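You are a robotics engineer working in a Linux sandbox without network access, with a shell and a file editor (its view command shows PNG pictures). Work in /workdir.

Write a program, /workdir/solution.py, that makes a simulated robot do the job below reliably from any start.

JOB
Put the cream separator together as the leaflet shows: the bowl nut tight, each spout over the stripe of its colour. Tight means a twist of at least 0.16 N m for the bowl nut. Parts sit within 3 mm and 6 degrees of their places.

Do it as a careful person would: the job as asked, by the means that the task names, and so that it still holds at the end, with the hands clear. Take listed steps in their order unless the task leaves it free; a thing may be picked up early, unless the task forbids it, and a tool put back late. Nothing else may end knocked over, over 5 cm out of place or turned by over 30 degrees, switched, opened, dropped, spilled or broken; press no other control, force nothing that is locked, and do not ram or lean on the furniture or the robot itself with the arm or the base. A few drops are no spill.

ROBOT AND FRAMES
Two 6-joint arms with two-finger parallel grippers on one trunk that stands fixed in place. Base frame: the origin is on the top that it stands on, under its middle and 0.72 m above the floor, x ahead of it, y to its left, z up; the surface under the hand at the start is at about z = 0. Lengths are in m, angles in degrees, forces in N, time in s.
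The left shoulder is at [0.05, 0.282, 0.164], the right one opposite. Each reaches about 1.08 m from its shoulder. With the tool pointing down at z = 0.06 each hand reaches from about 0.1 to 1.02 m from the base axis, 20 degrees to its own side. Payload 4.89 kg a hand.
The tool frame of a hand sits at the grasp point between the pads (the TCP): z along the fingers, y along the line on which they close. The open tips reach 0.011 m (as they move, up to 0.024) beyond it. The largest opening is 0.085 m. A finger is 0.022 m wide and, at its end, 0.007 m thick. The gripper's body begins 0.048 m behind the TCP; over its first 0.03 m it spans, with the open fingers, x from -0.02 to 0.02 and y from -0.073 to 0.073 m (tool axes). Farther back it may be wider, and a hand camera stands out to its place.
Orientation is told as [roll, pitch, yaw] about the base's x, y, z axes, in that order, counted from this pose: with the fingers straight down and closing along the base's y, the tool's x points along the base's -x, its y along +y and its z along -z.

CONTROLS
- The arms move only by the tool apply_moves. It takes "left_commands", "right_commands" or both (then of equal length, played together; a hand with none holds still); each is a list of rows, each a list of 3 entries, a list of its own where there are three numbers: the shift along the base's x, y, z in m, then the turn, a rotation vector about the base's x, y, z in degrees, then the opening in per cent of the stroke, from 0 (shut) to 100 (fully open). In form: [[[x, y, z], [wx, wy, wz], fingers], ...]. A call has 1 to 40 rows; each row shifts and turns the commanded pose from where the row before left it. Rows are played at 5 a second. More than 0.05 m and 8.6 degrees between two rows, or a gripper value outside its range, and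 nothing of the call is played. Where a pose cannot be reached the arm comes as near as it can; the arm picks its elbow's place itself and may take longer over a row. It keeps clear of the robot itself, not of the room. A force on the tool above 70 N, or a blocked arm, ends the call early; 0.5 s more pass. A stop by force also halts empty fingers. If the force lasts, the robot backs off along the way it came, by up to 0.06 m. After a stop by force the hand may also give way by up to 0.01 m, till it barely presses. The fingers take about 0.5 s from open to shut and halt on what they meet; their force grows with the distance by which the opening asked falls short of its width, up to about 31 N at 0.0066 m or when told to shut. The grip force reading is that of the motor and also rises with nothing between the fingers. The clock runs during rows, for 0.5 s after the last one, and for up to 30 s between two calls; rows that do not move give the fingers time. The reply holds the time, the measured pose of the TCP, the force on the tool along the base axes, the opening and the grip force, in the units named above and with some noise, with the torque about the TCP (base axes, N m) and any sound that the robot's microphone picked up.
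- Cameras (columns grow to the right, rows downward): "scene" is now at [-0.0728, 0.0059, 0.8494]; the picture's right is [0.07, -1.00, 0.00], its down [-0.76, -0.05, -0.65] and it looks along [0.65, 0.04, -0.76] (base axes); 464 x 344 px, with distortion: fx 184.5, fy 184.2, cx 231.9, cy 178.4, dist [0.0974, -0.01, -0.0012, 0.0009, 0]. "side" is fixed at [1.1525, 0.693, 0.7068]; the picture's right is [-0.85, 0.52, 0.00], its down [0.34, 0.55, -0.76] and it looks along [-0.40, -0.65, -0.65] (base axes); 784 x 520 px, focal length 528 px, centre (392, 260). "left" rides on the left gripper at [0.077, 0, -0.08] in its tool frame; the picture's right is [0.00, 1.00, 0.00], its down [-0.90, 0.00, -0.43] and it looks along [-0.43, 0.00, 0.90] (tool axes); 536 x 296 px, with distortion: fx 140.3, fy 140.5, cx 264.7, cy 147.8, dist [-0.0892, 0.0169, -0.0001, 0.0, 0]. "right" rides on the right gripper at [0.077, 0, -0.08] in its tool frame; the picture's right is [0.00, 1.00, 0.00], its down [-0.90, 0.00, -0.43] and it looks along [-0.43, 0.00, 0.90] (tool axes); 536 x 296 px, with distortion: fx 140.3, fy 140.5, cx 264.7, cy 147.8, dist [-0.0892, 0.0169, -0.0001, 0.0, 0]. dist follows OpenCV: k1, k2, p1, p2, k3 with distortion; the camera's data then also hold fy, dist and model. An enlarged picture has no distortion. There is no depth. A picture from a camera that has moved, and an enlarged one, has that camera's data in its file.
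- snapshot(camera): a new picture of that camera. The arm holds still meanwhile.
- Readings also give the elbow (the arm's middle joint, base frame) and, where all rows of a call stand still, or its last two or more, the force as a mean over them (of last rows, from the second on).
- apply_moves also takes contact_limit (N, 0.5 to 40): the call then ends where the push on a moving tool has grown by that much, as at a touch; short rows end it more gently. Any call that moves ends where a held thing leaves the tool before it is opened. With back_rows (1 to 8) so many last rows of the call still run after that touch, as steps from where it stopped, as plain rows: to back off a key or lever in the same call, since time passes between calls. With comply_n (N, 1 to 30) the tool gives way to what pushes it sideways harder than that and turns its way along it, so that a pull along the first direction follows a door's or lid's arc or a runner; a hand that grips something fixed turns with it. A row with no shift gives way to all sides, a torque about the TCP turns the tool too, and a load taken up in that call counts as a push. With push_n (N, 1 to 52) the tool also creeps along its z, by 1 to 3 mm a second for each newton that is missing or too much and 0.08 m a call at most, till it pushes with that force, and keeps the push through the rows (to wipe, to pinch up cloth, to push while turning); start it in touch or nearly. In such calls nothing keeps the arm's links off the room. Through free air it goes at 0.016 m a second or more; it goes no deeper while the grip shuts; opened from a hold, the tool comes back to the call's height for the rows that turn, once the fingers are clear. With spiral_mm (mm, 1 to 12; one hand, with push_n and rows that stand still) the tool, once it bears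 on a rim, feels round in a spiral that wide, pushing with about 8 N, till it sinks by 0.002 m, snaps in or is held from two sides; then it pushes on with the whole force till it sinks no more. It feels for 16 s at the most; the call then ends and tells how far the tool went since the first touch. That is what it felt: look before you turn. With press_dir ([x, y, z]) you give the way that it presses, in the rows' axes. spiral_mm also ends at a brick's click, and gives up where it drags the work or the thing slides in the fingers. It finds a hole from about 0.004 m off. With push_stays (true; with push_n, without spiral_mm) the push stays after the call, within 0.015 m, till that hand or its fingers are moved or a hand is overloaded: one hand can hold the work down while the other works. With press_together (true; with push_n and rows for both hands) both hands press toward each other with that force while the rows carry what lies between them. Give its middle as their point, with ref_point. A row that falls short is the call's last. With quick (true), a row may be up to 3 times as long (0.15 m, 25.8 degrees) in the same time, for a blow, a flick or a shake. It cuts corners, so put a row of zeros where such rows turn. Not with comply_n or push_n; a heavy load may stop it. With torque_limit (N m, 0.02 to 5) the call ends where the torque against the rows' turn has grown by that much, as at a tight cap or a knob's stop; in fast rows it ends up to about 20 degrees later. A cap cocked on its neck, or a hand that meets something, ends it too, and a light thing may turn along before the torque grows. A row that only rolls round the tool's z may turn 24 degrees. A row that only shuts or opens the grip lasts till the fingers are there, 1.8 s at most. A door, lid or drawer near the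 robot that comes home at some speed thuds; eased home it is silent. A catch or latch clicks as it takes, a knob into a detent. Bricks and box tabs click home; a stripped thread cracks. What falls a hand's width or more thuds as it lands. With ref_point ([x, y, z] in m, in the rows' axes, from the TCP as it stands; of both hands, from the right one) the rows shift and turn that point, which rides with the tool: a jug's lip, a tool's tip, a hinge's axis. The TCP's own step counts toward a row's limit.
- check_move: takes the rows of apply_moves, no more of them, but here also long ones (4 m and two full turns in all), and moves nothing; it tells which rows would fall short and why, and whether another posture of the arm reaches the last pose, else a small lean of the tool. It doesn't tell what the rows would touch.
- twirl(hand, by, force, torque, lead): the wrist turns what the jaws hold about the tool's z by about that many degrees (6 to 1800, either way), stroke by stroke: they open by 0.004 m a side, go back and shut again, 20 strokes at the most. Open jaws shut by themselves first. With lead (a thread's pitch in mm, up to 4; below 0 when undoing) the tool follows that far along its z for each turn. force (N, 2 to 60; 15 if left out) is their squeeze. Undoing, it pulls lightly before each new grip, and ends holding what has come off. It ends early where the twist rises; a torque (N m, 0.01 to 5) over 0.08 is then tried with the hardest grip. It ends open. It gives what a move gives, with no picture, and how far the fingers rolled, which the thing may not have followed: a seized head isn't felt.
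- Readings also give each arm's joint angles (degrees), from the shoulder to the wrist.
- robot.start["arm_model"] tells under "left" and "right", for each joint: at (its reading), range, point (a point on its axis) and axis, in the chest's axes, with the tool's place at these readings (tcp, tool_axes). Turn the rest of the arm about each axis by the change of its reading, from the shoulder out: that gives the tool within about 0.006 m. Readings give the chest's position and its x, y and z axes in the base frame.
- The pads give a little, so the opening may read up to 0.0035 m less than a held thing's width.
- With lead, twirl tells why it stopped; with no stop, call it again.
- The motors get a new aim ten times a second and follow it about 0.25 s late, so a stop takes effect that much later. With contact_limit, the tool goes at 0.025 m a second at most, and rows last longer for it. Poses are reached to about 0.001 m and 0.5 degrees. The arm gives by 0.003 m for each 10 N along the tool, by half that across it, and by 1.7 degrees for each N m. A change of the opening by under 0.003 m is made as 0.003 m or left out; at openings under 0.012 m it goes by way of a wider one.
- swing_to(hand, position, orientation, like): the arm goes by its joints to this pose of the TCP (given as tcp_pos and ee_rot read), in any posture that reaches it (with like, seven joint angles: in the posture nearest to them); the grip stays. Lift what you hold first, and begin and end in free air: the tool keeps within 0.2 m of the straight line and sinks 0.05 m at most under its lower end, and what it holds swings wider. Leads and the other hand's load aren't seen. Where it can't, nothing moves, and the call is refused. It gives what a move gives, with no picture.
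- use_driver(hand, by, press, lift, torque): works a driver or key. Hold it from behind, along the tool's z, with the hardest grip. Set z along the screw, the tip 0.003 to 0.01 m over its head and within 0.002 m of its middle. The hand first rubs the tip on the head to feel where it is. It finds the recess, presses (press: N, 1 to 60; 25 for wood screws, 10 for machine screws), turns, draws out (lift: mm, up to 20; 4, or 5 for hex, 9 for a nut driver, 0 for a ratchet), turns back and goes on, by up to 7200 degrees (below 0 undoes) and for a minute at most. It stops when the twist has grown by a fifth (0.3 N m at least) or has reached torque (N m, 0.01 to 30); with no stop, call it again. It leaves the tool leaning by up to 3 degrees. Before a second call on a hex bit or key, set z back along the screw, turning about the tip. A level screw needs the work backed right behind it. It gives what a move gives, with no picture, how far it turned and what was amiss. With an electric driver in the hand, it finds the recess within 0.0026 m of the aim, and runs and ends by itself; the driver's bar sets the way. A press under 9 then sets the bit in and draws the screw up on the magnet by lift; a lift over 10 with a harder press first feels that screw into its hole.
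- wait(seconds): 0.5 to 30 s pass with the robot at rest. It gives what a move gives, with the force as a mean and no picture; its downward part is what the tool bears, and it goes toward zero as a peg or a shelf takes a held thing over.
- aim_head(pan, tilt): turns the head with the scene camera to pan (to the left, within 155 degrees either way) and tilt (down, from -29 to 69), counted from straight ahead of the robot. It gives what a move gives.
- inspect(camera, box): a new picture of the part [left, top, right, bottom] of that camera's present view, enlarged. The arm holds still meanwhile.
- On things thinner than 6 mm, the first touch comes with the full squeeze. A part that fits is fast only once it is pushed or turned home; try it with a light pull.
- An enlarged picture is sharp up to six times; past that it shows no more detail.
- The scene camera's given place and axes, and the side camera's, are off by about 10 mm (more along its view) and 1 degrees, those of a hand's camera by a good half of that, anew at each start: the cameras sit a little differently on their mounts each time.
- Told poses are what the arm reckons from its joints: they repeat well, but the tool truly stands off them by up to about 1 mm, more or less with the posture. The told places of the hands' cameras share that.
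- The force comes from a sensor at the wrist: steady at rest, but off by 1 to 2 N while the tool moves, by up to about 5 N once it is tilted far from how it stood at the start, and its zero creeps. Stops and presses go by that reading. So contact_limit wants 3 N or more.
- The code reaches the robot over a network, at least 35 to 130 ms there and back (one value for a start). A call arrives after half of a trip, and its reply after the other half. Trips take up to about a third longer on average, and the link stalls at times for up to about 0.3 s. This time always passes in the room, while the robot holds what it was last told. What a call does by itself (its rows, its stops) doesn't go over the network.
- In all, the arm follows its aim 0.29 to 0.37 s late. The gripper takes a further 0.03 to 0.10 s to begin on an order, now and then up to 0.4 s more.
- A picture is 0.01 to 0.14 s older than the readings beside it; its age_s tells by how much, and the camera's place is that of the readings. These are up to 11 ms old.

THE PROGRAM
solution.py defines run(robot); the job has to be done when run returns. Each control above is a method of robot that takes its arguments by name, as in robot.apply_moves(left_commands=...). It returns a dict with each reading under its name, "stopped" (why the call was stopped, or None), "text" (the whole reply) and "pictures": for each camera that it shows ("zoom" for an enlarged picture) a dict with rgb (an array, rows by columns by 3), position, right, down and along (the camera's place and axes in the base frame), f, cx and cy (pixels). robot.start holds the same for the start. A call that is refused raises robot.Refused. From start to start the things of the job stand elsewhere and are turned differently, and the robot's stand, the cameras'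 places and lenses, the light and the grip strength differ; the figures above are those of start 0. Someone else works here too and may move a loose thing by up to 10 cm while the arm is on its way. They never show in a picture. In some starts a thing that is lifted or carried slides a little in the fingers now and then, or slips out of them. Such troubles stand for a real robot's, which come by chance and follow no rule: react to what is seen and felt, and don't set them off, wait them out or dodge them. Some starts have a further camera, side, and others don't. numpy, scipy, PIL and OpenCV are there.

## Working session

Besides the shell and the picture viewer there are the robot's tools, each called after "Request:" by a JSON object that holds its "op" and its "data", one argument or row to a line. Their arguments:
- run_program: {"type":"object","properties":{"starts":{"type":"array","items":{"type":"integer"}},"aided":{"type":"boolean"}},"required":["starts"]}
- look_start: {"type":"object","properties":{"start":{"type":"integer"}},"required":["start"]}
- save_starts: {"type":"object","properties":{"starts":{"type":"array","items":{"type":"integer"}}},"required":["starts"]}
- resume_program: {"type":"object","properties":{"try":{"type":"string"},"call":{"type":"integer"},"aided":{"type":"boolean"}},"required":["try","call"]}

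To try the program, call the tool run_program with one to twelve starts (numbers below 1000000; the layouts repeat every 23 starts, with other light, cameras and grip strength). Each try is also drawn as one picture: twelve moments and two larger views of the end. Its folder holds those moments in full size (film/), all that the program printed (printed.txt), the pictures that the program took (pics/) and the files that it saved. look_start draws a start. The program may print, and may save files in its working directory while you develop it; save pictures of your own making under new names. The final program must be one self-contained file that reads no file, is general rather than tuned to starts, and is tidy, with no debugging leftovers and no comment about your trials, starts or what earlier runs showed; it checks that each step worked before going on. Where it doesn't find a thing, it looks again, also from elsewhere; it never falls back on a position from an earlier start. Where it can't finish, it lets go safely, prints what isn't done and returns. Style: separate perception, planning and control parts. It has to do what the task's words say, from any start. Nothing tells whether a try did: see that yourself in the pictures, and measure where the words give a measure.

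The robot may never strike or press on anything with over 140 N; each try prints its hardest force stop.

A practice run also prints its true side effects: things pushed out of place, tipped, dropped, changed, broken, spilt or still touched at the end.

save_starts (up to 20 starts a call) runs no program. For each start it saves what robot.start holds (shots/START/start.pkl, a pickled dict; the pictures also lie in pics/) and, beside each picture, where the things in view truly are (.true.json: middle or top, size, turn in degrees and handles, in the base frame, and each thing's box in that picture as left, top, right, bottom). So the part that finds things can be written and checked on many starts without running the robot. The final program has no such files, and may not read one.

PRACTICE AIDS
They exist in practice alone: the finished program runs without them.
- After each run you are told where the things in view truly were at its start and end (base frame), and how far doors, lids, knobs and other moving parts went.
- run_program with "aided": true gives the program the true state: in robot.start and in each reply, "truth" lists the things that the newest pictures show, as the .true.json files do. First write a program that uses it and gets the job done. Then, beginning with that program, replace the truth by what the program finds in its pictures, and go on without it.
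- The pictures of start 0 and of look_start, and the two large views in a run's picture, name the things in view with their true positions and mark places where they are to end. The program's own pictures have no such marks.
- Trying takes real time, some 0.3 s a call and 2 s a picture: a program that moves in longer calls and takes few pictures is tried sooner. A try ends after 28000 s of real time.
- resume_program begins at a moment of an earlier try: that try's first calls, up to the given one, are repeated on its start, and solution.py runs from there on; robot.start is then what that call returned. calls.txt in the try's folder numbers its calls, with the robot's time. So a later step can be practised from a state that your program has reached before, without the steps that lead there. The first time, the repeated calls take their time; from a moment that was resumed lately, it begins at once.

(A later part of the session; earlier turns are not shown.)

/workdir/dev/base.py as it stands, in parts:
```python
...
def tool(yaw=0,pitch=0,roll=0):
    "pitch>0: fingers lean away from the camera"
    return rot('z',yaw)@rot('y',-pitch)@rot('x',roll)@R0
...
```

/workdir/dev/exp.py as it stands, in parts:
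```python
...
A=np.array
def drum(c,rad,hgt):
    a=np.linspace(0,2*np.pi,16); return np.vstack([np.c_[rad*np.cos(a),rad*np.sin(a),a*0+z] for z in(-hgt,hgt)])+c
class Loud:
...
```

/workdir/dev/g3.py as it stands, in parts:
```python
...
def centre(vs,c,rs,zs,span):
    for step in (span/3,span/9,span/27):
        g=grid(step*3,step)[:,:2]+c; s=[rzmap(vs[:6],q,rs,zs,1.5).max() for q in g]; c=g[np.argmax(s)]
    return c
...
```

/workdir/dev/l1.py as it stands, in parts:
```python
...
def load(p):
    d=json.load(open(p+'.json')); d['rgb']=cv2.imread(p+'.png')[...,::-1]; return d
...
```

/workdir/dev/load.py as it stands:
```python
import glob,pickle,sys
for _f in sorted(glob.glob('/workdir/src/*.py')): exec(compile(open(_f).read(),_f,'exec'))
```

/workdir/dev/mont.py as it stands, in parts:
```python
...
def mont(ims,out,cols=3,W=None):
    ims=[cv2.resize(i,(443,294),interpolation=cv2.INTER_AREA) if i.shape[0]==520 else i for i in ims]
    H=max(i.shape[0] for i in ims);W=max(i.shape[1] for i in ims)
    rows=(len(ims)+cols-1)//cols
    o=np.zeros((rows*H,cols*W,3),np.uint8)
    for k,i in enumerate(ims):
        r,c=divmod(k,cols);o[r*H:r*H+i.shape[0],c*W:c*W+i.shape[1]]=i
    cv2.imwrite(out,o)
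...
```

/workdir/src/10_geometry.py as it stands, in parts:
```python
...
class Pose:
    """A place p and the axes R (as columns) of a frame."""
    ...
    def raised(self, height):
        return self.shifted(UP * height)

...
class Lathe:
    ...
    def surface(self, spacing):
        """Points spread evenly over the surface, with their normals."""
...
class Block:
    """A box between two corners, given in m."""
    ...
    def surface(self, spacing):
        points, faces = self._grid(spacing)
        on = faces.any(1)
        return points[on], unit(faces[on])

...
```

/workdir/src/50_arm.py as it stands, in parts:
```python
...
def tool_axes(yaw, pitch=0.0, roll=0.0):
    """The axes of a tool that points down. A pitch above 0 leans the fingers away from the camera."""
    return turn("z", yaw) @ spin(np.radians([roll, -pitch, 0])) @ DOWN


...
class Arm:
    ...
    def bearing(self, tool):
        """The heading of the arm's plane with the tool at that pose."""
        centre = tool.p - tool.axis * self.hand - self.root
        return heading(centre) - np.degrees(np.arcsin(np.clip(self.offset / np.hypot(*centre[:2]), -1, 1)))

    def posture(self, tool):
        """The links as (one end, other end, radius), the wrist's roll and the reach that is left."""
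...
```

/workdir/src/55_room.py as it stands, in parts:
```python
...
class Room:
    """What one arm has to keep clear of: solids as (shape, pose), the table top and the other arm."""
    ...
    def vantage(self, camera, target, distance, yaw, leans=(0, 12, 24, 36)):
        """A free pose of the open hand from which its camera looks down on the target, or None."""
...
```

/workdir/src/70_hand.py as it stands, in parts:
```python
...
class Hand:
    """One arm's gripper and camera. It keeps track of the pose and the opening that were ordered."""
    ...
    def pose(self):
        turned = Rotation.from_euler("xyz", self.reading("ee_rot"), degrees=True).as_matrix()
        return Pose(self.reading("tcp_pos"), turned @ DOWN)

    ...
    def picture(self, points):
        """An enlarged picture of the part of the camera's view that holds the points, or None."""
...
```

View /workdir/start0/pics/000_side.png

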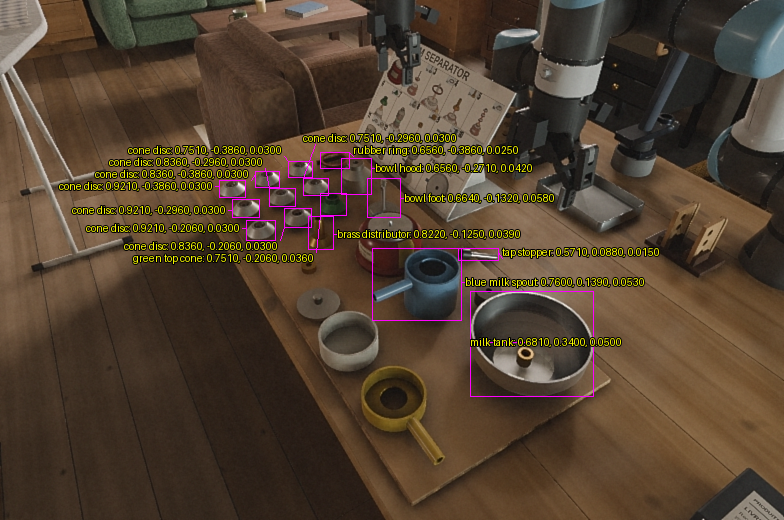

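View /workdir/start0/pics/000_scene.png

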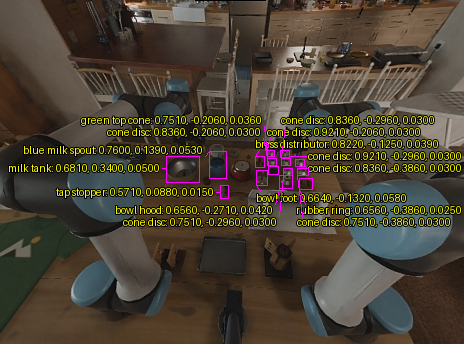

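```bash
cd /workdir && cat dev/mont.py dev/ov.py m.py dev/geo.py; ls shots/1 shots/1/pics; python3 -c "
import json;d=json.load(open('shots/1/pics/000_side.true.json'));print(d if not isinstance(d,list) else d[:3])"
```

```text
import pickle,sys,cv2,numpy as np
def mont(ims,out,cols=3,W=None):
    ims=[cv2.resize(i,(443,294),interpolation=cv2.INTER_AREA) if i.shape[0]==520 else i for i in ims]
    H=max(i.shape[0] for i in ims);W=max(i.shape[1] for i in ims)
    rows=(len(ims)+cols-1)//cols
    o=np.zeros((rows*H,cols*W,3),np.uint8)
    for k,i in enumerate(ims):
        r,c=divmod(k,cols);o[r*H:r*H+i.shape[0],c*W:c*W+i.shape[1]]=i
    cv2.imwrite(out,o)
def lab(rgb,t,gamma=1):
    im=np.ascontiguousarray(rgb[...,::-1])
    if gamma!=1: im=(255*(im/255.)**gamma).astype(np.uint8)
    cv2.putText(im,str(t),(4,14),0,0.5,(0,255,255),1); return im
if __name__=='__main__':
    L=pickle.load(open(sys.argv[1],'rb')); sel=sys.argv[3:]
    ims=[lab(e['pic']['rgb'],f"{i} {e['tag']}",.75) for i,e in enumerate(L) if (e['tag'] in sel and e['hand']!='side') or (e['hand']=='side' and 'side:'+e['tag'] in sel) or str(i) in sel or sel==['all']]
    mont(ims,'/workdir/tmp/a.png',int(sys.argv[2]))
import pickle,cv2,numpy as np,sys
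sys.path.insert(0,'dev'); from mont import *
ims=[]
for s in map(int,sys.argv[1:]):
    d=pickle.load(open(f'shots/{s}/start.pkl','rb'))['pictures']
    if 'side' in d: im=d['side']['rgb'][20:500,130:700]
    else: im=cv2.resize(d['scene']['rgb'][110:270,135:325],(570,480),interpolation=cv2.INTER_CUBIC)
    ims.append(lab(im,s,.7))
mont(ims,'tmp/a.png',3)
import sys,cv2,numpy as np
# m.py out cols scale files...
out,cols,sc=sys.argv[1],int(sys.argv[2]),float(sys.argv[3])
ims=[]
for f in sys.argv[4:]:
    im=cv2.imread(f)
    if im is None: print('missing',f); continue
    im=cv2.resize(im,None,fx=sc,fy=sc,interpolation=cv2.INTER_CUBIC if sc>1 else cv2.INTER_AREA)
    cv2.putText(im,'/'.join(f.split('/')[-3:]).replace('/pics',''),(4,14),0,0.45,(0,255,255),1); ims.append(im)
H=max(i.shape[0] for i in ims);W=max(i.shape[1] for i in ims)
rows=(len(ims)+cols-1)//cols
o=np.zeros((rows*H,cols*W,3),np.uint8)
for k,i in enumerate(ims):
    r,c=divmod(k,cols);o[r*H:r*H+i.shape[0],c*W:c*W+i.shape[1]]=i
cv2.imwrite(out,o)
"measure the profiles"
import pickle,sys,copy
for f in ['00_head','10_geometry','30_vision']: exec(open(f'/workdir/src/{f}.py').read())
sys.path.insert(0,'/workdir/dev'); from mont import mont,lab
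class Shape:
    def __init__(s,*pieces):
        s.pieces=[(Lathe(o),p) for o,p in pieces]
def tubepose(r,z,deg): return Pose([r*MM,0,z*MM],turn('y',90+deg))
def views(run):
    L=pickle.load(open(f'/workdir/runs/{run}/log.pkl','rb'))
    for e in L:
        e['view']=View(e['pic'],None,Pose(*e['tcp']) if 'tcp' in e else None,e.get('w',.085))
    return L
def draw(v,items,t='',sc=1,gamma=.75):
    im=lab(cv2.resize(v.rgb.astype(np.uint8),None,fx=sc,fy=sc,interpolation=cv2.INTER_CUBIC),t,gamma)
    for shape,pose in items:
        P,T=v.edges(shape,pose,v.pixel_size(pose.p)*7)
        for u in (v.project(P)+.5)*sc-.5: cv2.circle(im,(int(u[0]*16),int(u[1]*16)),12,(0,255,0),-1,cv2.LINE_AA,4)
    return im
def grid(span,step):
    a=np.arange(-span,span+1e-9,step); return np.array([[x,y,0] for x in a for y in a])
def coarse(v,shape,pose,span,step):
    P,T=v.edges(shape,pose,v.pixel_size(pose.p)*8)
    if len(P)<10: return None,0
    g=grid(span,step); s=v.agreement(P,T,0.5*step/v.pixel_size(pose.p),g).mean(1); k=s.argmax()
    return pose.shifted(g[k]),s[k]
def coarse3(v,shape,pose,span,dz=.015):
    best=(None,-1)
    ray=unit(pose.p-v.camera.p)
    for d in np.arange(-dz,dz+1e-9,.003):
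        p,s=coarse(v,shape,pose.shifted(ray*d),span,.001)
        if p is not None and s>best[1]: best=(p,s)
    return best
def bundle(obs,prof,poses,mounts,free_prof,spans=(4,3,3,2,2,2,1.5,1.5),free_mount=True,zfree=(),sig=.002):
    """obs: (view,hand,shape name,pose key). prof: name -> list of [outline,place]. """
    idx={};n=0
    def add(k,m):
        nonlocal n; idx[k]=n; n+=m
    for h in mounts: add(('m',h),6)
    for k in poses: add(('p',k),4)
    for s in prof:
        for j,(o,pl) in enumerate(prof[s]): add(('s',s,j),2*len(o))
    for span in spans:
        H=np.zeros((n,n));b=np.zeros(n);res=[]
        shapes={s:Shape(*prof[s]) for s in prof}
        for v,h,s,k in obs:
            v.camera=v.told*mounts[h]; pose=poses[k]
            P,T=v.edges(shapes[s],pose,v.pixel_size(pose.p)*4)
            if len(P)<5: res.append((0,0,0)); continue
            off,w,a=v.offsets(P,T,span+.5)
            w=w*np.clip(1-(off/span)**2,0,1)**2
            J=np.zeros((len(P),n))
            i=idx['p',k]; J[:,i:i+3]=a; J[:,i+3]=np.cross(P-pose.p,a)[:,2] if len(prof[s])>1 else 0
            i=idx['m',h]; J[:,i:i+3]=-a@v.camera.R; J[:,i+3:i+6]=-np.cross(P-v.camera.p,a)@v.camera.R
            if s in free_prof:
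              for j,(lat,pl) in enumerate(shapes[s].pieces):
                fr=pose*pl; q=fr.into(P); al=a@fr.R; r=np.hypot(q[:,0],q[:,1]); rz=np.c_[r,q[:,2]]
                t=np.clip(((rz[:,None]-lat.corners)*lat.sides).sum(2)/(lat.sides**2).sum(1),0,1)
                d=np.linalg.norm(rz[:,None]-lat.corners-t[...,None]*lat.sides,axis=2); m=d.argmin(1); ar=np.arange(len(P)); t=t[ar,m]; on=d[ar,m]<1e-6
                dr=(al[:,0]*q[:,0]+al[:,1]*q[:,1])/np.maximum(r,1e-9)*on; dz=al[:,2]*on; i=idx['s',s,j]; m2=(m+1)%len(lat.corners)
                J[ar,i+2*m]+=dr*(1-t);J[ar,i+2*m+1]+=dz*(1-t);J[ar,i+2*m2]+=dr*t;J[ar,i+2*m2+1]+=dz*t
            H+=J.T@(J*w[:,None]); b+=J.T@(w*off); res.append((np.sqrt((w*off**2).sum()/max(w.sum(),1e-9)),w.mean(),len(P)))
        D=np.full(n,1/.001**2*3)
        for h in mounts: D[idx['m',h]:idx['m',h]+6]=1e2 if free_mount else 1e16
        for k in poses:
            D[idx['p',k]:idx['p',k]+4]=[1e3,1e3,1e3 if k in zfree else 1e16,1]
        for s in prof:
            for j,(o,pl) in enumerate(prof[s]):
                i=idx['s',s,j]
                for c,pt in enumerate(o):
                    if pt[0]==0: D[i+2*c]=1e16
                    if (pt[1]==0 and s!='disc') or (s=='disc' and pt[1]==16.5): D[i+2*c+1]=1e16
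        x=np.linalg.solve(H+np.diag(D),b)
        for h in mounts: i=idx['m',h]; mounts[h]=mounts[h]*Pose(x[i:i+3],spin(x[i+3:i+6]))
        for k in poses: i=idx['p',k]; poses[k]=Pose(poses[k].p+x[i:i+3],spin([0,0,x[i+3]])@poses[k].R)
        for s in free_prof:
            for j,(o,pl) in enumerate(prof[s]):
                i=idx['s',s,j]
                prof[s][j]=([(pt[0] and pt[0]+x[i+2*c]*1000,round(pt[1]+x[i+2*c+1]*1000,3),*pt[2:]) for c,pt in enumerate(o)],pl)
    for v,h,s,k in obs: v.camera=v.told*mounts[h]
    return res
def pp(o): return '['+', '.join('('+', '.join(f'{x:.1f}'.rstrip('0').rstrip('.') if x else '0' for x in c)+')' for c in o)+']'
def pm(m): return np.round(m.p*1000,2),np.round(Rotation.from_matrix(m.R).as_rotvec(degrees=True),3)
def mount_from_points(rows,keys):
    "rows: (told camera pose, point in camera frame, key); keys: key->world point (z fixed)"
    from scipy.optimize import least_squares
    ks=list(keys)
    def f(x):
        m=Pose(x[:3],spin(x[3:6])); out=[x[:3]*.02,x[3:6]*.02]
        for told,q,k in rows:
            i=6+2*ks.index(k); e=(told*m).into(keys[k]+np.r_[x[i:i+2],0])-q; u=unit(q); out.append(e-.8*u*(e@u))
        return np.concatenate(out)
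    r=least_squares(f,np.zeros(6+2*len(ks)),loss='soft_l1',f_scale=.0005,x_scale=.01); x=r.x
    return Pose(x[:3],spin(x[3:6])),{k:keys[k]+np.r_[x[6+2*i:8+2*i],0] for i,k in enumerate(ks)},r.fun[6:].reshape(-1,3)

def rzmap(vs,c,rs,zs,blur=.7):
    phi=np.linspace(0,2*np.pi,60,endpoint=False); acc=np.zeros((len(zs),len(rs))); cnt=acc+1e-9
    for v in vs:
        for j,r in enumerate(rs):
            P=np.c_[r*np.cos(phi),r*np.sin(phi),phi*0]+[c[0],c[1],0]; T=np.c_[-np.sin(phi),np.cos(phi),phi*0]
            acc[:,j]+=v.agreement(P+[0,0,zs.mean()],T,blur,(zs-zs.mean())[:,None]*UP).mean(1)
    return acc/len(vs)
def rzpic(vs,c,rmax,zmax,name,z0=.01):
    rs=np.arange(.002,rmax,.00025); zs=np.arange(z0-.003,z0+zmax,.0005); M=rzmap(vs,c,rs,zs)
    from scipy.ndimage import maximum_filter
    pk=(M==maximum_filter(M,(7,5)))&(M>.35*M.max()); i,j=np.nonzero(pk); o=np.argsort(-M[i,j])[:12]
    print(name,np.round(c,4),' '.join(f'({rs[j[k]]*1000:.1f},{(zs[i[k]]-z0)*1000:.1f}):{M[i[k],j[k]]:.2f}' for k in o))
    im=cv2.applyColorMap((np.clip(M[::-1]/M.max(),0,1)*255).astype(np.uint8),cv2.COLORMAP_INFERNO)
    im=cv2.resize(im,None,fx=1,fy=2); cv2.putText(im,name,(2,12),0,.4,(255,255,255)); return im
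shots/1:
pics
start.pkl

shots/1/pics:
000_left.json
000_left.png
000_left.true.json
000_right.json
000_right.png
000_right.true.json
000_scene.json
000_scene.png
000_scene.true.json
000_side.json
000_side.png
000_side.true.json
{'time_s': 0.0, 'things': [{'name': 'bowl foot', 'centre': [0.701, -0.36, 0.058], 'size': [0.072, 0.072, 0.096], 'yaw': 90.0, 'tilt': 0, 'foot_top_z': [0.01, 0.106], 'box': [324, 271, 357, 312]}, {'name': 'brass distributor', 'centre': [0.963, -0.299, 0.039], 'size': [0.052, 0.052, 0.058], 'yaw': 48.0, 'tilt': 0, 'foot_top_z': [0.01, 0.068], 'box': [449, 316, 474, 348]}, {'name': 'cone disc', 'centre': [0.971, -0.585, 0.03], 'size': [0.058, 0.058, 0.016], 'yaw': 90.0, 'tilt': 0, 'foot_top_z': [0.022, 0.038], 'box': [369, 439, 404, 475]}, {'name': 'cone disc', 'centre': [0.971, -0.495, 0.03], 'size': [0.058, 0.058, 0.016], 'yaw': 90.0, 'tilt': 0, 'foot_top_z': [0.022, 0.038], 'box': [398, 398, 431, 429]}, {'name': 'rubber ring', 'centre': [0.706, -0.585, 0.025], 'size': [0.071, 0.071, 0.005], 'yaw': 90.0, 'tilt': 0, 'foot_top_z': [0.022, 0.027], 'box': [249, 360, 288, 396]}, {'name': 'cone disc', 'centre': [0.971, -0.405, 0.03], 'size': [0.058, 0.058, 0.016], 'yaw': 90.0, 'tilt': 0, 'foot_top_z': [0.022, 0.038], 'box': [424, 361, 455, 389]}, {'name': 'cone disc', 'centre': [0.886, -0.585, 0.03], 'size': [0.058, 0.058, 0.016], 'yaw': 90.0, 'tilt': 0, 'foot_top_z': [0.022, 0.038], 'box': [328, 413, 362, 446]}, {'name': 'cone disc', 'centre': [0.886, -0.495, 0.03], 'size': [0.058, 0.058, 0.016], 'yaw': 90.0, 'tilt': 0, 'foot_top_z': [0.022, 0.038], 'box': [359, 375, 391, 404]}, {'name': 'bowl hood', 'centre': [0.721, -0.478, 0.042], 'size': [0.071, 0.071, 0.064], 'yaw': -87.0, 'tilt': 0, 'foot_top_z': [0.01, 0.074], 'box': [292, 318, 331, 360]}, {'name':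 'cone disc', 'centre': [0.886, -0.405, 0.03], 'size': [0.058, 0.058, 0.016], 'yaw': 90.0, 'tilt': 0, 'foot_top_z': [0.022, 0.038], 'box': [387, 341, 416, 367]}, {'name': 'cone disc', 'centre': [0.801, -0.585, 0.03], 'size': [0.058, 0.058, 0.016], 'yaw': 90.0, 'tilt': 0, 'foot_top_z': [0.022, 0.038], 'box': [291, 389, 324, 420]}, {'name': 'cone disc', 'centre': [0.801, -0.495, 0.03], 'size': [0.058, 0.058, 0.016], 'yaw': 90.0, 'tilt': 0, 'foot_top_z': [0.022, 0.038], 'box': [323, 354, 354, 381]}, {'name': 'milk tank', 'centre': [0.701, 0.205, 0.05], 'size': [0.184, 0.184, 0.08], 'yaw': -116.0, 'tilt': 0, 'foot_top_z': [0.01, 0.09], 'box': [430, 133, 497, 183]}, {'name': 'green top cone', 'centre': [0.801, -0.405, 0.036], 'size': [0.058, 0.058, 0.027], 'yaw': 90.0, 'tilt': 0, 'foot_top_z': [0.022, 0.049], 'box': [352, 320, 380, 346]}, {'name': 'blue milk spout', 'centre': [0.81, -0.061, 0.053], 'size': [0.166, 0.097, 0.086], 'yaw': 0.0, 'tilt': 0, 'foot_top_z': [0.01, 0.096], 'box': [419, 197, 487, 250]}, {'name': 'tap stopper', 'centre': [0.616, -0.017, 0.014], 'size': [0.022, 0.022, 0.083], 'yaw': 149.0, 'tilt': 94, 'foot_top_z': [-0.005, 0.032], 'box': [379, 198, 409, 212]}]}
```

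```bash
cd /workdir && cat > solution.py <<'E'
exec(open('/workdir/dev/exp.py').read())
import os,time
def run(robot):
    t0=time.time()
    start=int(os.getcwd().split('start')[-1]) if 'start' in os.getcwd() else 0
    rd=dict(robot.start); lo=Loud(robot)
    L,R=Hand(lo,'left',rd),Hand(lo,'right',rd); log=[]
    def keep(v,tag,side):
        log.append(dict(tag=tag,hand=side,tcp=v.tool and (v.tool.p,v.tool.R),w=v.width,pic=dict(rgb=v.rgb.astype(np.uint8),position=v.told.p,right=v.told.R[:,0],down=v.told.R[:,1],along=v.told.R[:,2],f=v.f,cx=v.centre[0]+.5,cy=v.centre[1]+.5)))
    def look(h,pts,tag):
        v=h.picture(pts)
        if v is not None: keep(v,tag,h.side)
    def box(lo_,hi_): return Block(lo_,hi_).surface(.05)[0]
    tr=[t for t in rd['truth'] if t['name']=='green top cone']
    import json
    if not tr: tr=[t for t in json.load(open(f'/workdir/shots/{start%23}/pics/000_right.true.json'))['things'] if t['name']=='green top cone']
    B=A(tr[0]['centre'])*[1,1,0]+[-.030,.195,.01]
    for h in (L,R): h.go(Pose([*h.pose.p[:2],.39],h.pose.R))
    R.go(Pose((.62,-.3,.38),tool_axes(165,15)),rest=1)
    look(R,box((.35,-.75,0),(.7,.1,.28)),'leaf')
    for h,ys in ((R,(-.12,-.46)),(L,(.08,.36))):
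        for y in ys:
            h.go(Pose((.74,y,.34),tool_axes(0,12)),rest=1)
            for x in (.59,.77,.95): look(h,box((x-.11,y-.21,0),(x+.11,y+.21,.04)),'survey')
    for h,o in ((L,R),(R,L)):
        room=Room(h.arm,[],.12,o.arm.posture(o.aim)[0]); b=h.arm.bearing(Pose(B,tool_axes(0)))
        for yaw,dist in ((0,.27),(-120,.17),(0,.16),(120,.17),(160,.25)):
            p=room.vantage(h.told_camera,B+UP*.06,dist,b+yaw)
            if p is None: print('no vantage',h.side,yaw); continue
            if p.p[2]<.3 and h.aim.p[2]>.3: h.go(Pose([*p.p[:2],.3],p.R))
            h.go(p,rest=1); look(h,drum(B+UP*.04,.09,.045),'cal')
        h.go(h.aim.raised(.08),Pose((.66,.4 if h is L else -.5,.36),tool_axes(0)))
    pickle.dump(dict(log=log,truth=lo.truth,start=[t for t in robot.start['truth']],B=B,model=rd['arm_model'],chest=rd['chest position']),open('log.pkl','wb'))
    print('time',rd['time'],'real',round(time.time()-t0),time.strftime('%T'),sorted(lo.truth))
E
```

```text
(no output)
```

Request:
{"op": "run_program", "data": {
  "starts": [1,4,7,12],
  "aided": true
}}

```text
start 1: the program ran to its end; ended at 24 s after 24 calls; force stops 0; side effects: none; picture: runs/013_start1/film.png
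truly, at the start (base frame, m): bowl foot middle [0.701, -0.36, 0.058], turned 90.0 degrees; brass distributor middle [0.963, -0.299, 0.039], turned 48.0 degrees; cone disc middle [0.971, -0.585, 0.03], turned 90.0 degrees; cone disc middle [0.971, -0.495, 0.03], turned 90.0 degrees; rubber ring middle [0.706, -0.585, 0.025], turned 90.0 degrees; cone disc middle [0.971, -0.405, 0.03], turned 90.0 degrees; cone disc middle [0.886, -0.585, 0.03], turned 90.0 degrees; cone disc middle [0.886, -0.495, 0.03], turned 90.0 degrees; bowl hood middle [0.721, -0.478, 0.042], turned -87.0 degrees; cone disc middle [0.886, -0.405, 0.03], turned 90.0 degrees; cone disc middle [0.801, -0.585, 0.03], turned 90.0 degrees; cone disc middle [0.801, -0.495, 0.03], turned 90.0 degrees; milk tank middle [0.701, 0.205, 0.05], turned -116.0 degrees; green top cone middle [0.801, -0.405, 0.036], turned 90.0 degrees; blue milk spout middle [0.81, -0.061, 0.053], turned 0.0 degrees; tap stopper middle [0.616, -0.017, 0.014], turned 149.0 degrees
truly, at the end (base frame, m): bowl foot middle [0.701, -0.36, 0.058], turned 90.0 degrees; brass distributor middle [0.963, -0.299, 0.039], turned 48.0 degrees; cone disc middle [0.971, -0.585, 0.03], turned 90.0 degrees; cone disc middle [0.971, -0.495, 0.03], turned 90.0 degrees; rubber ring middle [0.706, -0.585, 0.025], turned 90.0 degrees; cone disc middle [0.971, -0.405, 0.03], turned 90.0 degrees; cone disc middle [0.886, -0.585, 0.03], turned 90.0 degrees; cone disc middle [0.886, -0.495, 0.03], turned 90.0 degrees; bowl hood middle [0.721, -0.478, 0.042], turned -87.0 degrees; cone disc middle [0.886, -0.405, 0.03], turned 90.0 degrees; cone disc middle [0.801, -0.585, 0.03], turned 90.0 degrees; cone disc middle [0.801, -0.495, 0.03],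 turned 90.0 degrees; milk tank middle [0.701, 0.205, 0.05], turned -116.0 degrees; green top cone middle [0.801, -0.405, 0.036], turned 90.0 degrees; blue milk spout middle [0.81, -0.061, 0.053], turned 0.0 degrees; tap stopper middle [0.616, -0.017, 0.014], turned 149.0 degrees
no vantage left 0
no vantage left -120
no vantage left 0
no vantage left 120
no vantage left 160
no vantage right 0
no vantage right -120
no vantage right 0
no vantage right 120
no vantage right 160
time 23.9 real 49 10:43:17 ['blue milk spout', 'bowl foot', 'bowl hood', 'brass distributor', 'cone disc', 'green top cone', 'milk tank', 'rubber ring', 'tap stopper']

start 4: the program ran to its end; ended at 23 s after 24 calls; force stops 0; side effects: dasher hub is still touched; picture: runs/013_start4/film.png
truly, at the start (base frame, m): bowl foot middle [0.651, -0.26, 0.058], turned 90.0 degrees; brass distributor middle [0.844, -0.141, 0.039], turned 164.0 degrees; cone disc middle [0.921, -0.485, 0.03], turned 90.0 degrees; cone disc middle [0.921, -0.395, 0.03], turned 90.0 degrees; rubber ring middle [0.656, -0.485, 0.025], turned 90.0 degrees; cone disc middle [0.921, -0.305, 0.03], turned 90.0 degrees; cone disc middle [0.836, -0.485, 0.03], turned 90.0 degrees; cone disc middle [0.836, -0.395, 0.03], turned 90.0 degrees; bowl hood middle [0.656, -0.37, 0.042], turned 90.0 degrees; cone disc middle [0.836, -0.305, 0.03], turned 90.0 degrees; cone disc middle [0.751, -0.485, 0.03], turned 90.0 degrees; cone disc middle [0.751, -0.395, 0.03], turned 90.0 degrees; milk tank middle [0.708, 0.309, 0.05], turned 95.0 degrees; green top cone middle [0.751, -0.305, 0.036], turned 90.0 degrees; blue milk spout middle [0.761, 0.039, 0.053], turned 0.0 degrees; tap stopper middle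 [0.604, 0.035, 0.019], turned -129.0 degrees
truly, at the end (base frame, m): bowl foot middle [0.651, -0.26, 0.058], turned 90.0 degrees; brass distributor middle [0.844, -0.141, 0.039], turned 164.0 degrees; cone disc middle [0.921, -0.485, 0.03], turned 90.0 degrees; cone disc middle [0.921, -0.395, 0.03], turned 90.0 degrees; rubber ring middle [0.656, -0.485, 0.025], turned 90.0 degrees; cone disc middle [0.921, -0.305, 0.03], turned 90.0 degrees; cone disc middle [0.836, -0.485, 0.03], turned 90.0 degrees; cone disc middle [0.836, -0.395, 0.03], turned 90.0 degrees; bowl hood middle [0.656, -0.37, 0.042], turned 90.0 degrees; cone disc middle [0.836, -0.305, 0.03], turned 90.0 degrees; cone disc middle [0.751, -0.485, 0.03], turned 90.0 degrees; cone disc middle [0.751, -0.395, 0.03], turned 90.0 degrees; milk tank middle [0.708, 0.309, 0.05], turned 95.0 degrees; green top cone middle [0.751, -0.305, 0.036], turned 90.0 degrees; blue milk spout middle [0.761, 0.039, 0.053], turned 0.0 degrees; tap stopper middle [0.604, 0.035, 0.019], turned -129.0 degrees
  > the right upper arm leant on something, up to 19 N
  > the right upper arm leant on something, up to 14 N
  > the right upper arm leant on something, up to 16 N
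no vantage left 0
no vantage left -120
no vantage left 0
no vantage left 120
no vantage left 160
  > the right upper arm leant on something, up to 13 N
no vantage right 0
no vantage right -120
no vantage right 0
no vantage right 120
no vantage right 160
  > the right upper arm leant on something, up to 20 N
time 23.0 real 55 10:43:14 ['blue milk spout', 'bowl foot', 'bowl hood', 'brass distributor', 'cone disc', 'green top cone', 'milk tank', 'rubber ring', 'tap stopper']

start 7: the program ran to its end; ended at 23 s after 24 calls; force stops 0; side effects: none; picture: runs/013_start7/film.png
truly, at the start (base frame, m): bowl foot middle [0.651, -0.211, 0.058], turned 90.0 degrees; brass distributor middle [0.906, -0.176, 0.039], turned 90.0 degrees; cone disc middle [0.921, -0.435, 0.03], turned 90.0 degrees; cone disc middle [0.921, -0.345, 0.03], turned 90.0 degrees; rubber ring middle [0.656, -0.435, 0.025], turned 90.0 degrees; cone disc middle [0.921, -0.255, 0.03], turned 90.0 degrees; cone disc middle [0.836, -0.435, 0.03], turned 90.0 degrees; cone disc middle [0.836, -0.345, 0.03], turned 90.0 degrees; bowl hood middle [0.656, -0.321, 0.042], turned 90.0 degrees; cone disc middle [0.836, -0.255, 0.03], turned 90.0 degrees; cone disc middle [0.751, -0.435, 0.03], turned 90.0 degrees; cone disc middle [0.751, -0.345, 0.03], turned 90.0 degrees; milk tank middle [0.693, 0.378, 0.05], turned 5.0 degrees; green top cone middle [0.751, -0.255, 0.036], turned 90.0 degrees; blue milk spout middle [0.76, 0.089, 0.053], turned 0.0 degrees; tap stopper middle [0.6, -0.096, 0.018], turned 127.0 degrees
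truly, at the end (base frame, m): bowl foot middle [0.651, -0.211, 0.058], turned 90.0 degrees; brass distributor middle [0.906, -0.176, 0.039], turned 90.0 degrees; cone disc middle [0.921, -0.435, 0.03], turned 90.0 degrees; cone disc middle [0.921, -0.345, 0.03], turned 90.0 degrees; rubber ring middle [0.656, -0.435, 0.025], turned 90.0 degrees; cone disc middle [0.921, -0.255, 0.03], turned 90.0 degrees; cone disc middle [0.836, -0.435, 0.03], turned 90.0 degrees; cone disc middle [0.836, -0.345, 0.03], turned 90.0 degrees; bowl hood middle [0.656, -0.321, 0.042], turned 90.0 degrees; cone disc middle [0.836, -0.255, 0.03], turned 90.0 degrees; cone disc middle [0.751, -0.435, 0.03], turned 90.0 degrees; cone disc middle [0.751, -0.345, 0.03], turned 90.0 degrees; milk tank middle [0.693, 0.378, 0.05], turned 5.0 degrees; green top cone middle [0.751, -0.255, 0.036], turned 90.0 degrees; blue milk spout middle [0.76, 0.089, 0.053], turned 0.0 degrees; tap stopper middle [0.6, -0.096, 0.018], turned 127.0 degrees
no vantage left 0
no vantage left -120
no vantage left 0
no vantage left 120
no vantage left 160
no vantage right 0
no vantage right -120
no vantage right 0
no vantage right 120
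no vantage right 160
time 23.2 real 51 10:43:10 ['blue milk spout', 'bowl foot', 'bowl hood', 'brass distributor', 'cone disc', 'green top cone', 'milk tank', 'rubber ring', 'tap stopper']

start 12: the program ran to its end; ended at 24 s after 24 calls; force stops 0; side effects: none; picture: runs/013_start12/film.png
truly, at the start (base frame, m): bowl foot middle [0.614, -0.234, 0.058], turned -3.0 degrees; brass distributor middle [0.859, -0.215, 0.039], turned -2.0 degrees; cone disc middle [0.871, -0.485, 0.03], turned 90.0 degrees; cone disc middle [0.871, -0.395, 0.03], turned 90.0 degrees; rubber ring middle [0.606, -0.486, 0.025], turned 90.0 degrees; cone disc middle [0.871, -0.305, 0.03], turned 90.0 degrees; cone disc middle [0.786, -0.485, 0.03], turned 90.0 degrees; cone disc middle [0.786, -0.395, 0.03], turned 90.0 degrees; bowl hood middle [0.612, -0.37, 0.042], turned 90.0 degrees; cone disc middle [0.786, -0.305, 0.03], turned 90.0 degrees; cone disc middle [0.701, -0.486, 0.03], turned 90.0 degrees; cone disc middle [0.701, -0.396, 0.03], turned 90.0 degrees; milk tank middle [0.671, 0.234, 0.05], turned 90.0 degrees; green top cone middle [0.701, -0.306, 0.036], turned 90.0 degrees; blue milk spout middle [0.711, 0.039, 0.053], turned 0.0 degrees; tap stopper middle [0.547, 0.111, 0.019], turned -171.0 degrees
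truly, at the end (base frame, m): bowl foot middle [0.614, -0.234, 0.058], turned -3.0 degrees; brass distributor middle [0.859, -0.215, 0.039], turned -2.0 degrees; cone disc middle [0.871, -0.485, 0.03], turned 90.0 degrees; cone disc middle [0.871, -0.395, 0.03], turned 90.0 degrees; rubber ring middle [0.606, -0.486, 0.025], turned 90.0 degrees; cone disc middle [0.871, -0.305, 0.03], turned 90.0 degrees; cone disc middle [0.786, -0.485, 0.03], turned 90.0 degrees; cone disc middle [0.786, -0.395, 0.03], turned 90.0 degrees; bowl hood middle [0.612, -0.37, 0.042], turned 90.0 degrees; cone disc middle [0.786, -0.305, 0.03], turned 90.0 degrees; cone disc middle [0.701, -0.486, 0.03], turned 90.0 degrees; cone disc middle [0.701, -0.396, 0.03], turned 90.0 degrees; milk tank middle [0.671, 0.234, 0.05], turned 90.0 degrees; green top cone middle [0.701, -0.306, 0.036], turned 90.0 degrees; blue milk spout middle [0.711, 0.039, 0.053], turned 0.0 degrees; tap stopper middle [0.547, 0.111, 0.019], turned -171.0 degrees
no vantage left 0
no vantage left -120
no vantage left 0
no vantage left 120
no vantage left 160
no vantage right 0
no vantage right -120
no vantage right 0
no vantage right 120
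no vantage right 160
time 23.7 real 49 10:43:18 ['blue milk spout', 'bowl foot', 'bowl hood', 'brass distributor', 'cone disc', 'green top cone', 'milk tank', 'rubber ring', 'tap stopper']
```

View /workdir/runs/013_start4/film.png

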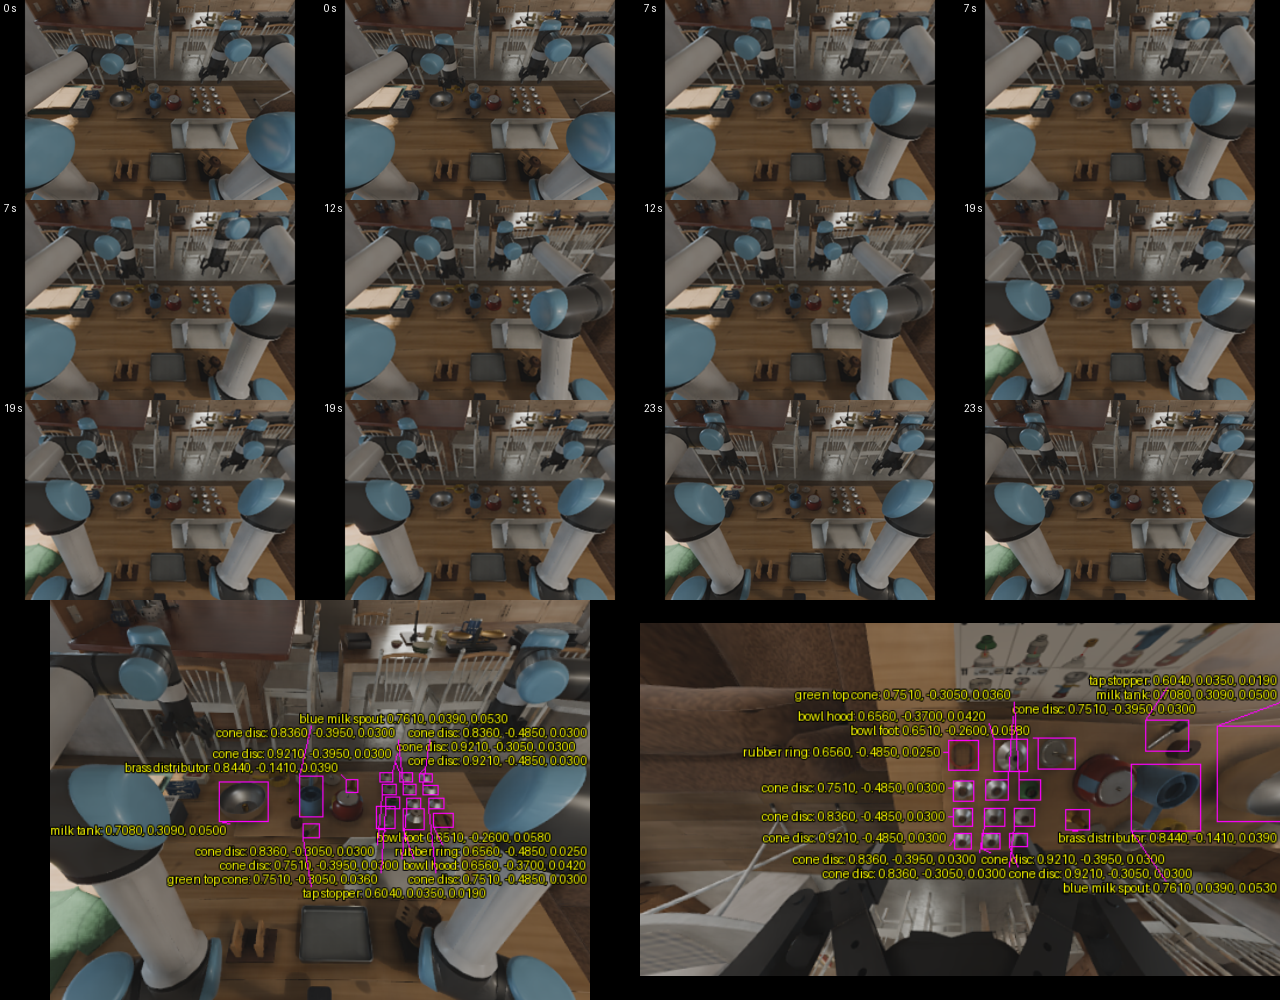

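```bash
cd /workdir && cat runs/013_start4/calls.txt | cut -c1-220; ls runs/013_start4 runs/013_start4/film
```

```text
1 0.1 s snapshot
2 0.1 s snapshot
3 1.2 s apply_moves
4 2.0 s apply_moves
5 7.1 s apply_moves
6 7.2 s inspect
7 12.2 s apply_moves
8 12.3 s inspect
9 12.3 s inspect
10 12.4 s inspect
11 14.9 s apply_moves
12 14.9 s inspect
13 15.0 s inspect
14 15.1 s inspect
15 16.9 s apply_moves
16 17.0 s inspect
17 17.0 s inspect
18 17.1 s inspect
19 19.4 s apply_moves
20 19.4 s inspect
21 19.6 s inspect
22 19.7 s inspect
23 21.4 s apply_moves
24 23.0 s apply_moves
runs/013_start4:
calls.txt
film
film.png
log.pkl
pics
printed.txt
solution.py

runs/013_start4/film:
00_0s.png
01_0s.png
02_7s.png
03_7s.png
04_7s.png
05_12s.png
06_12s.png
07_19s.png
08_19s.png
09_19s.png
10_23s.png
11_23s.png
```

```bash
cd /workdir && cat > tmp/q.py <<'E'
exec(open('/workdir/dev/load.py').read())
sys.path.insert(0,'dev'); from mont import *
d=pickle.load(open('runs/013_start4/log.pkl','rb'))
for s in('left','right'):
    a=Arm(d['model'][s],np.array(d['chest'])); print(s,a.root,a.upper,a.fore,a.upper_offset,a.fore_offset,a.offset,a.wrist,a.hand)
    print(np.round(np.array(d['model'][s]['point'])+d['chest'],3), d['model'][s]['range'])
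ims=[]
for s in [0,1,2,3,4,5,7,8,9,10,11,12,13,14,15,16,17,18,19]:
    p=pickle.load(open(f'shots/{s}/start.pkl','rb'))['pictures']['scene']
    ims.append(lab(cv2.resize(p['rgb'][190:330,130:370],None,fx=1.6,fy=1.6,interpolation=cv2.INTER_CUBIC),s,.6))
mont(ims,'tmp/a.png',4)
E
python3 tmp/q.py; python3 m.py tmp/b.png 2 1.4 runs/013_start4/film/{01_0s,04_7s,06_12s,11_23s}.png
```

```text
left [0.06   0.4199 0.1642] 0.42506044714368796 0.3919704325531704 -0.13804976 -0.006948799999999969 -0.13396136000000003 0.0999918440980982 0.24210017650421498
[[0.06  0.42  0.164]
 [0.026 0.286 0.164]
 [0.026 0.286 0.164]
 [0.092 0.404 0.588]
 [0.472 0.308 0.57 ]
 [0.441 0.185 0.57 ]
 [0.538 0.16  0.47 ]] [[-170.0, 170.0], [-95.0, 112.0], [0.0, 0.0], [2.0, 164.0], [-66.0, 273.0], [-170.0, 170.0], [-175.0, 175.0]]
right [ 0.06   -0.4201  0.1642] 0.4250020561641263 0.3919418422466214 0.13800009000000002 0.006983350000000006 0.13403136 0.10002083254157061 0.24198104935723988
[[ 0.06  -0.42   0.164]
 [ 0.06  -0.282  0.164]
 [ 0.06  -0.282  0.164]
 [ 0.078 -0.413  0.589]
 [ 0.47  -0.413  0.613]
 [ 0.47  -0.286  0.613]
 [ 0.57  -0.285  0.513]] [[-170.0, 170.0], [-95.0, 112.0], [0.0, 0.0], [2.0, 164.0], [-66.0, 273.0], [-170.0, 170.0], [-175.0, 175.0]]
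```

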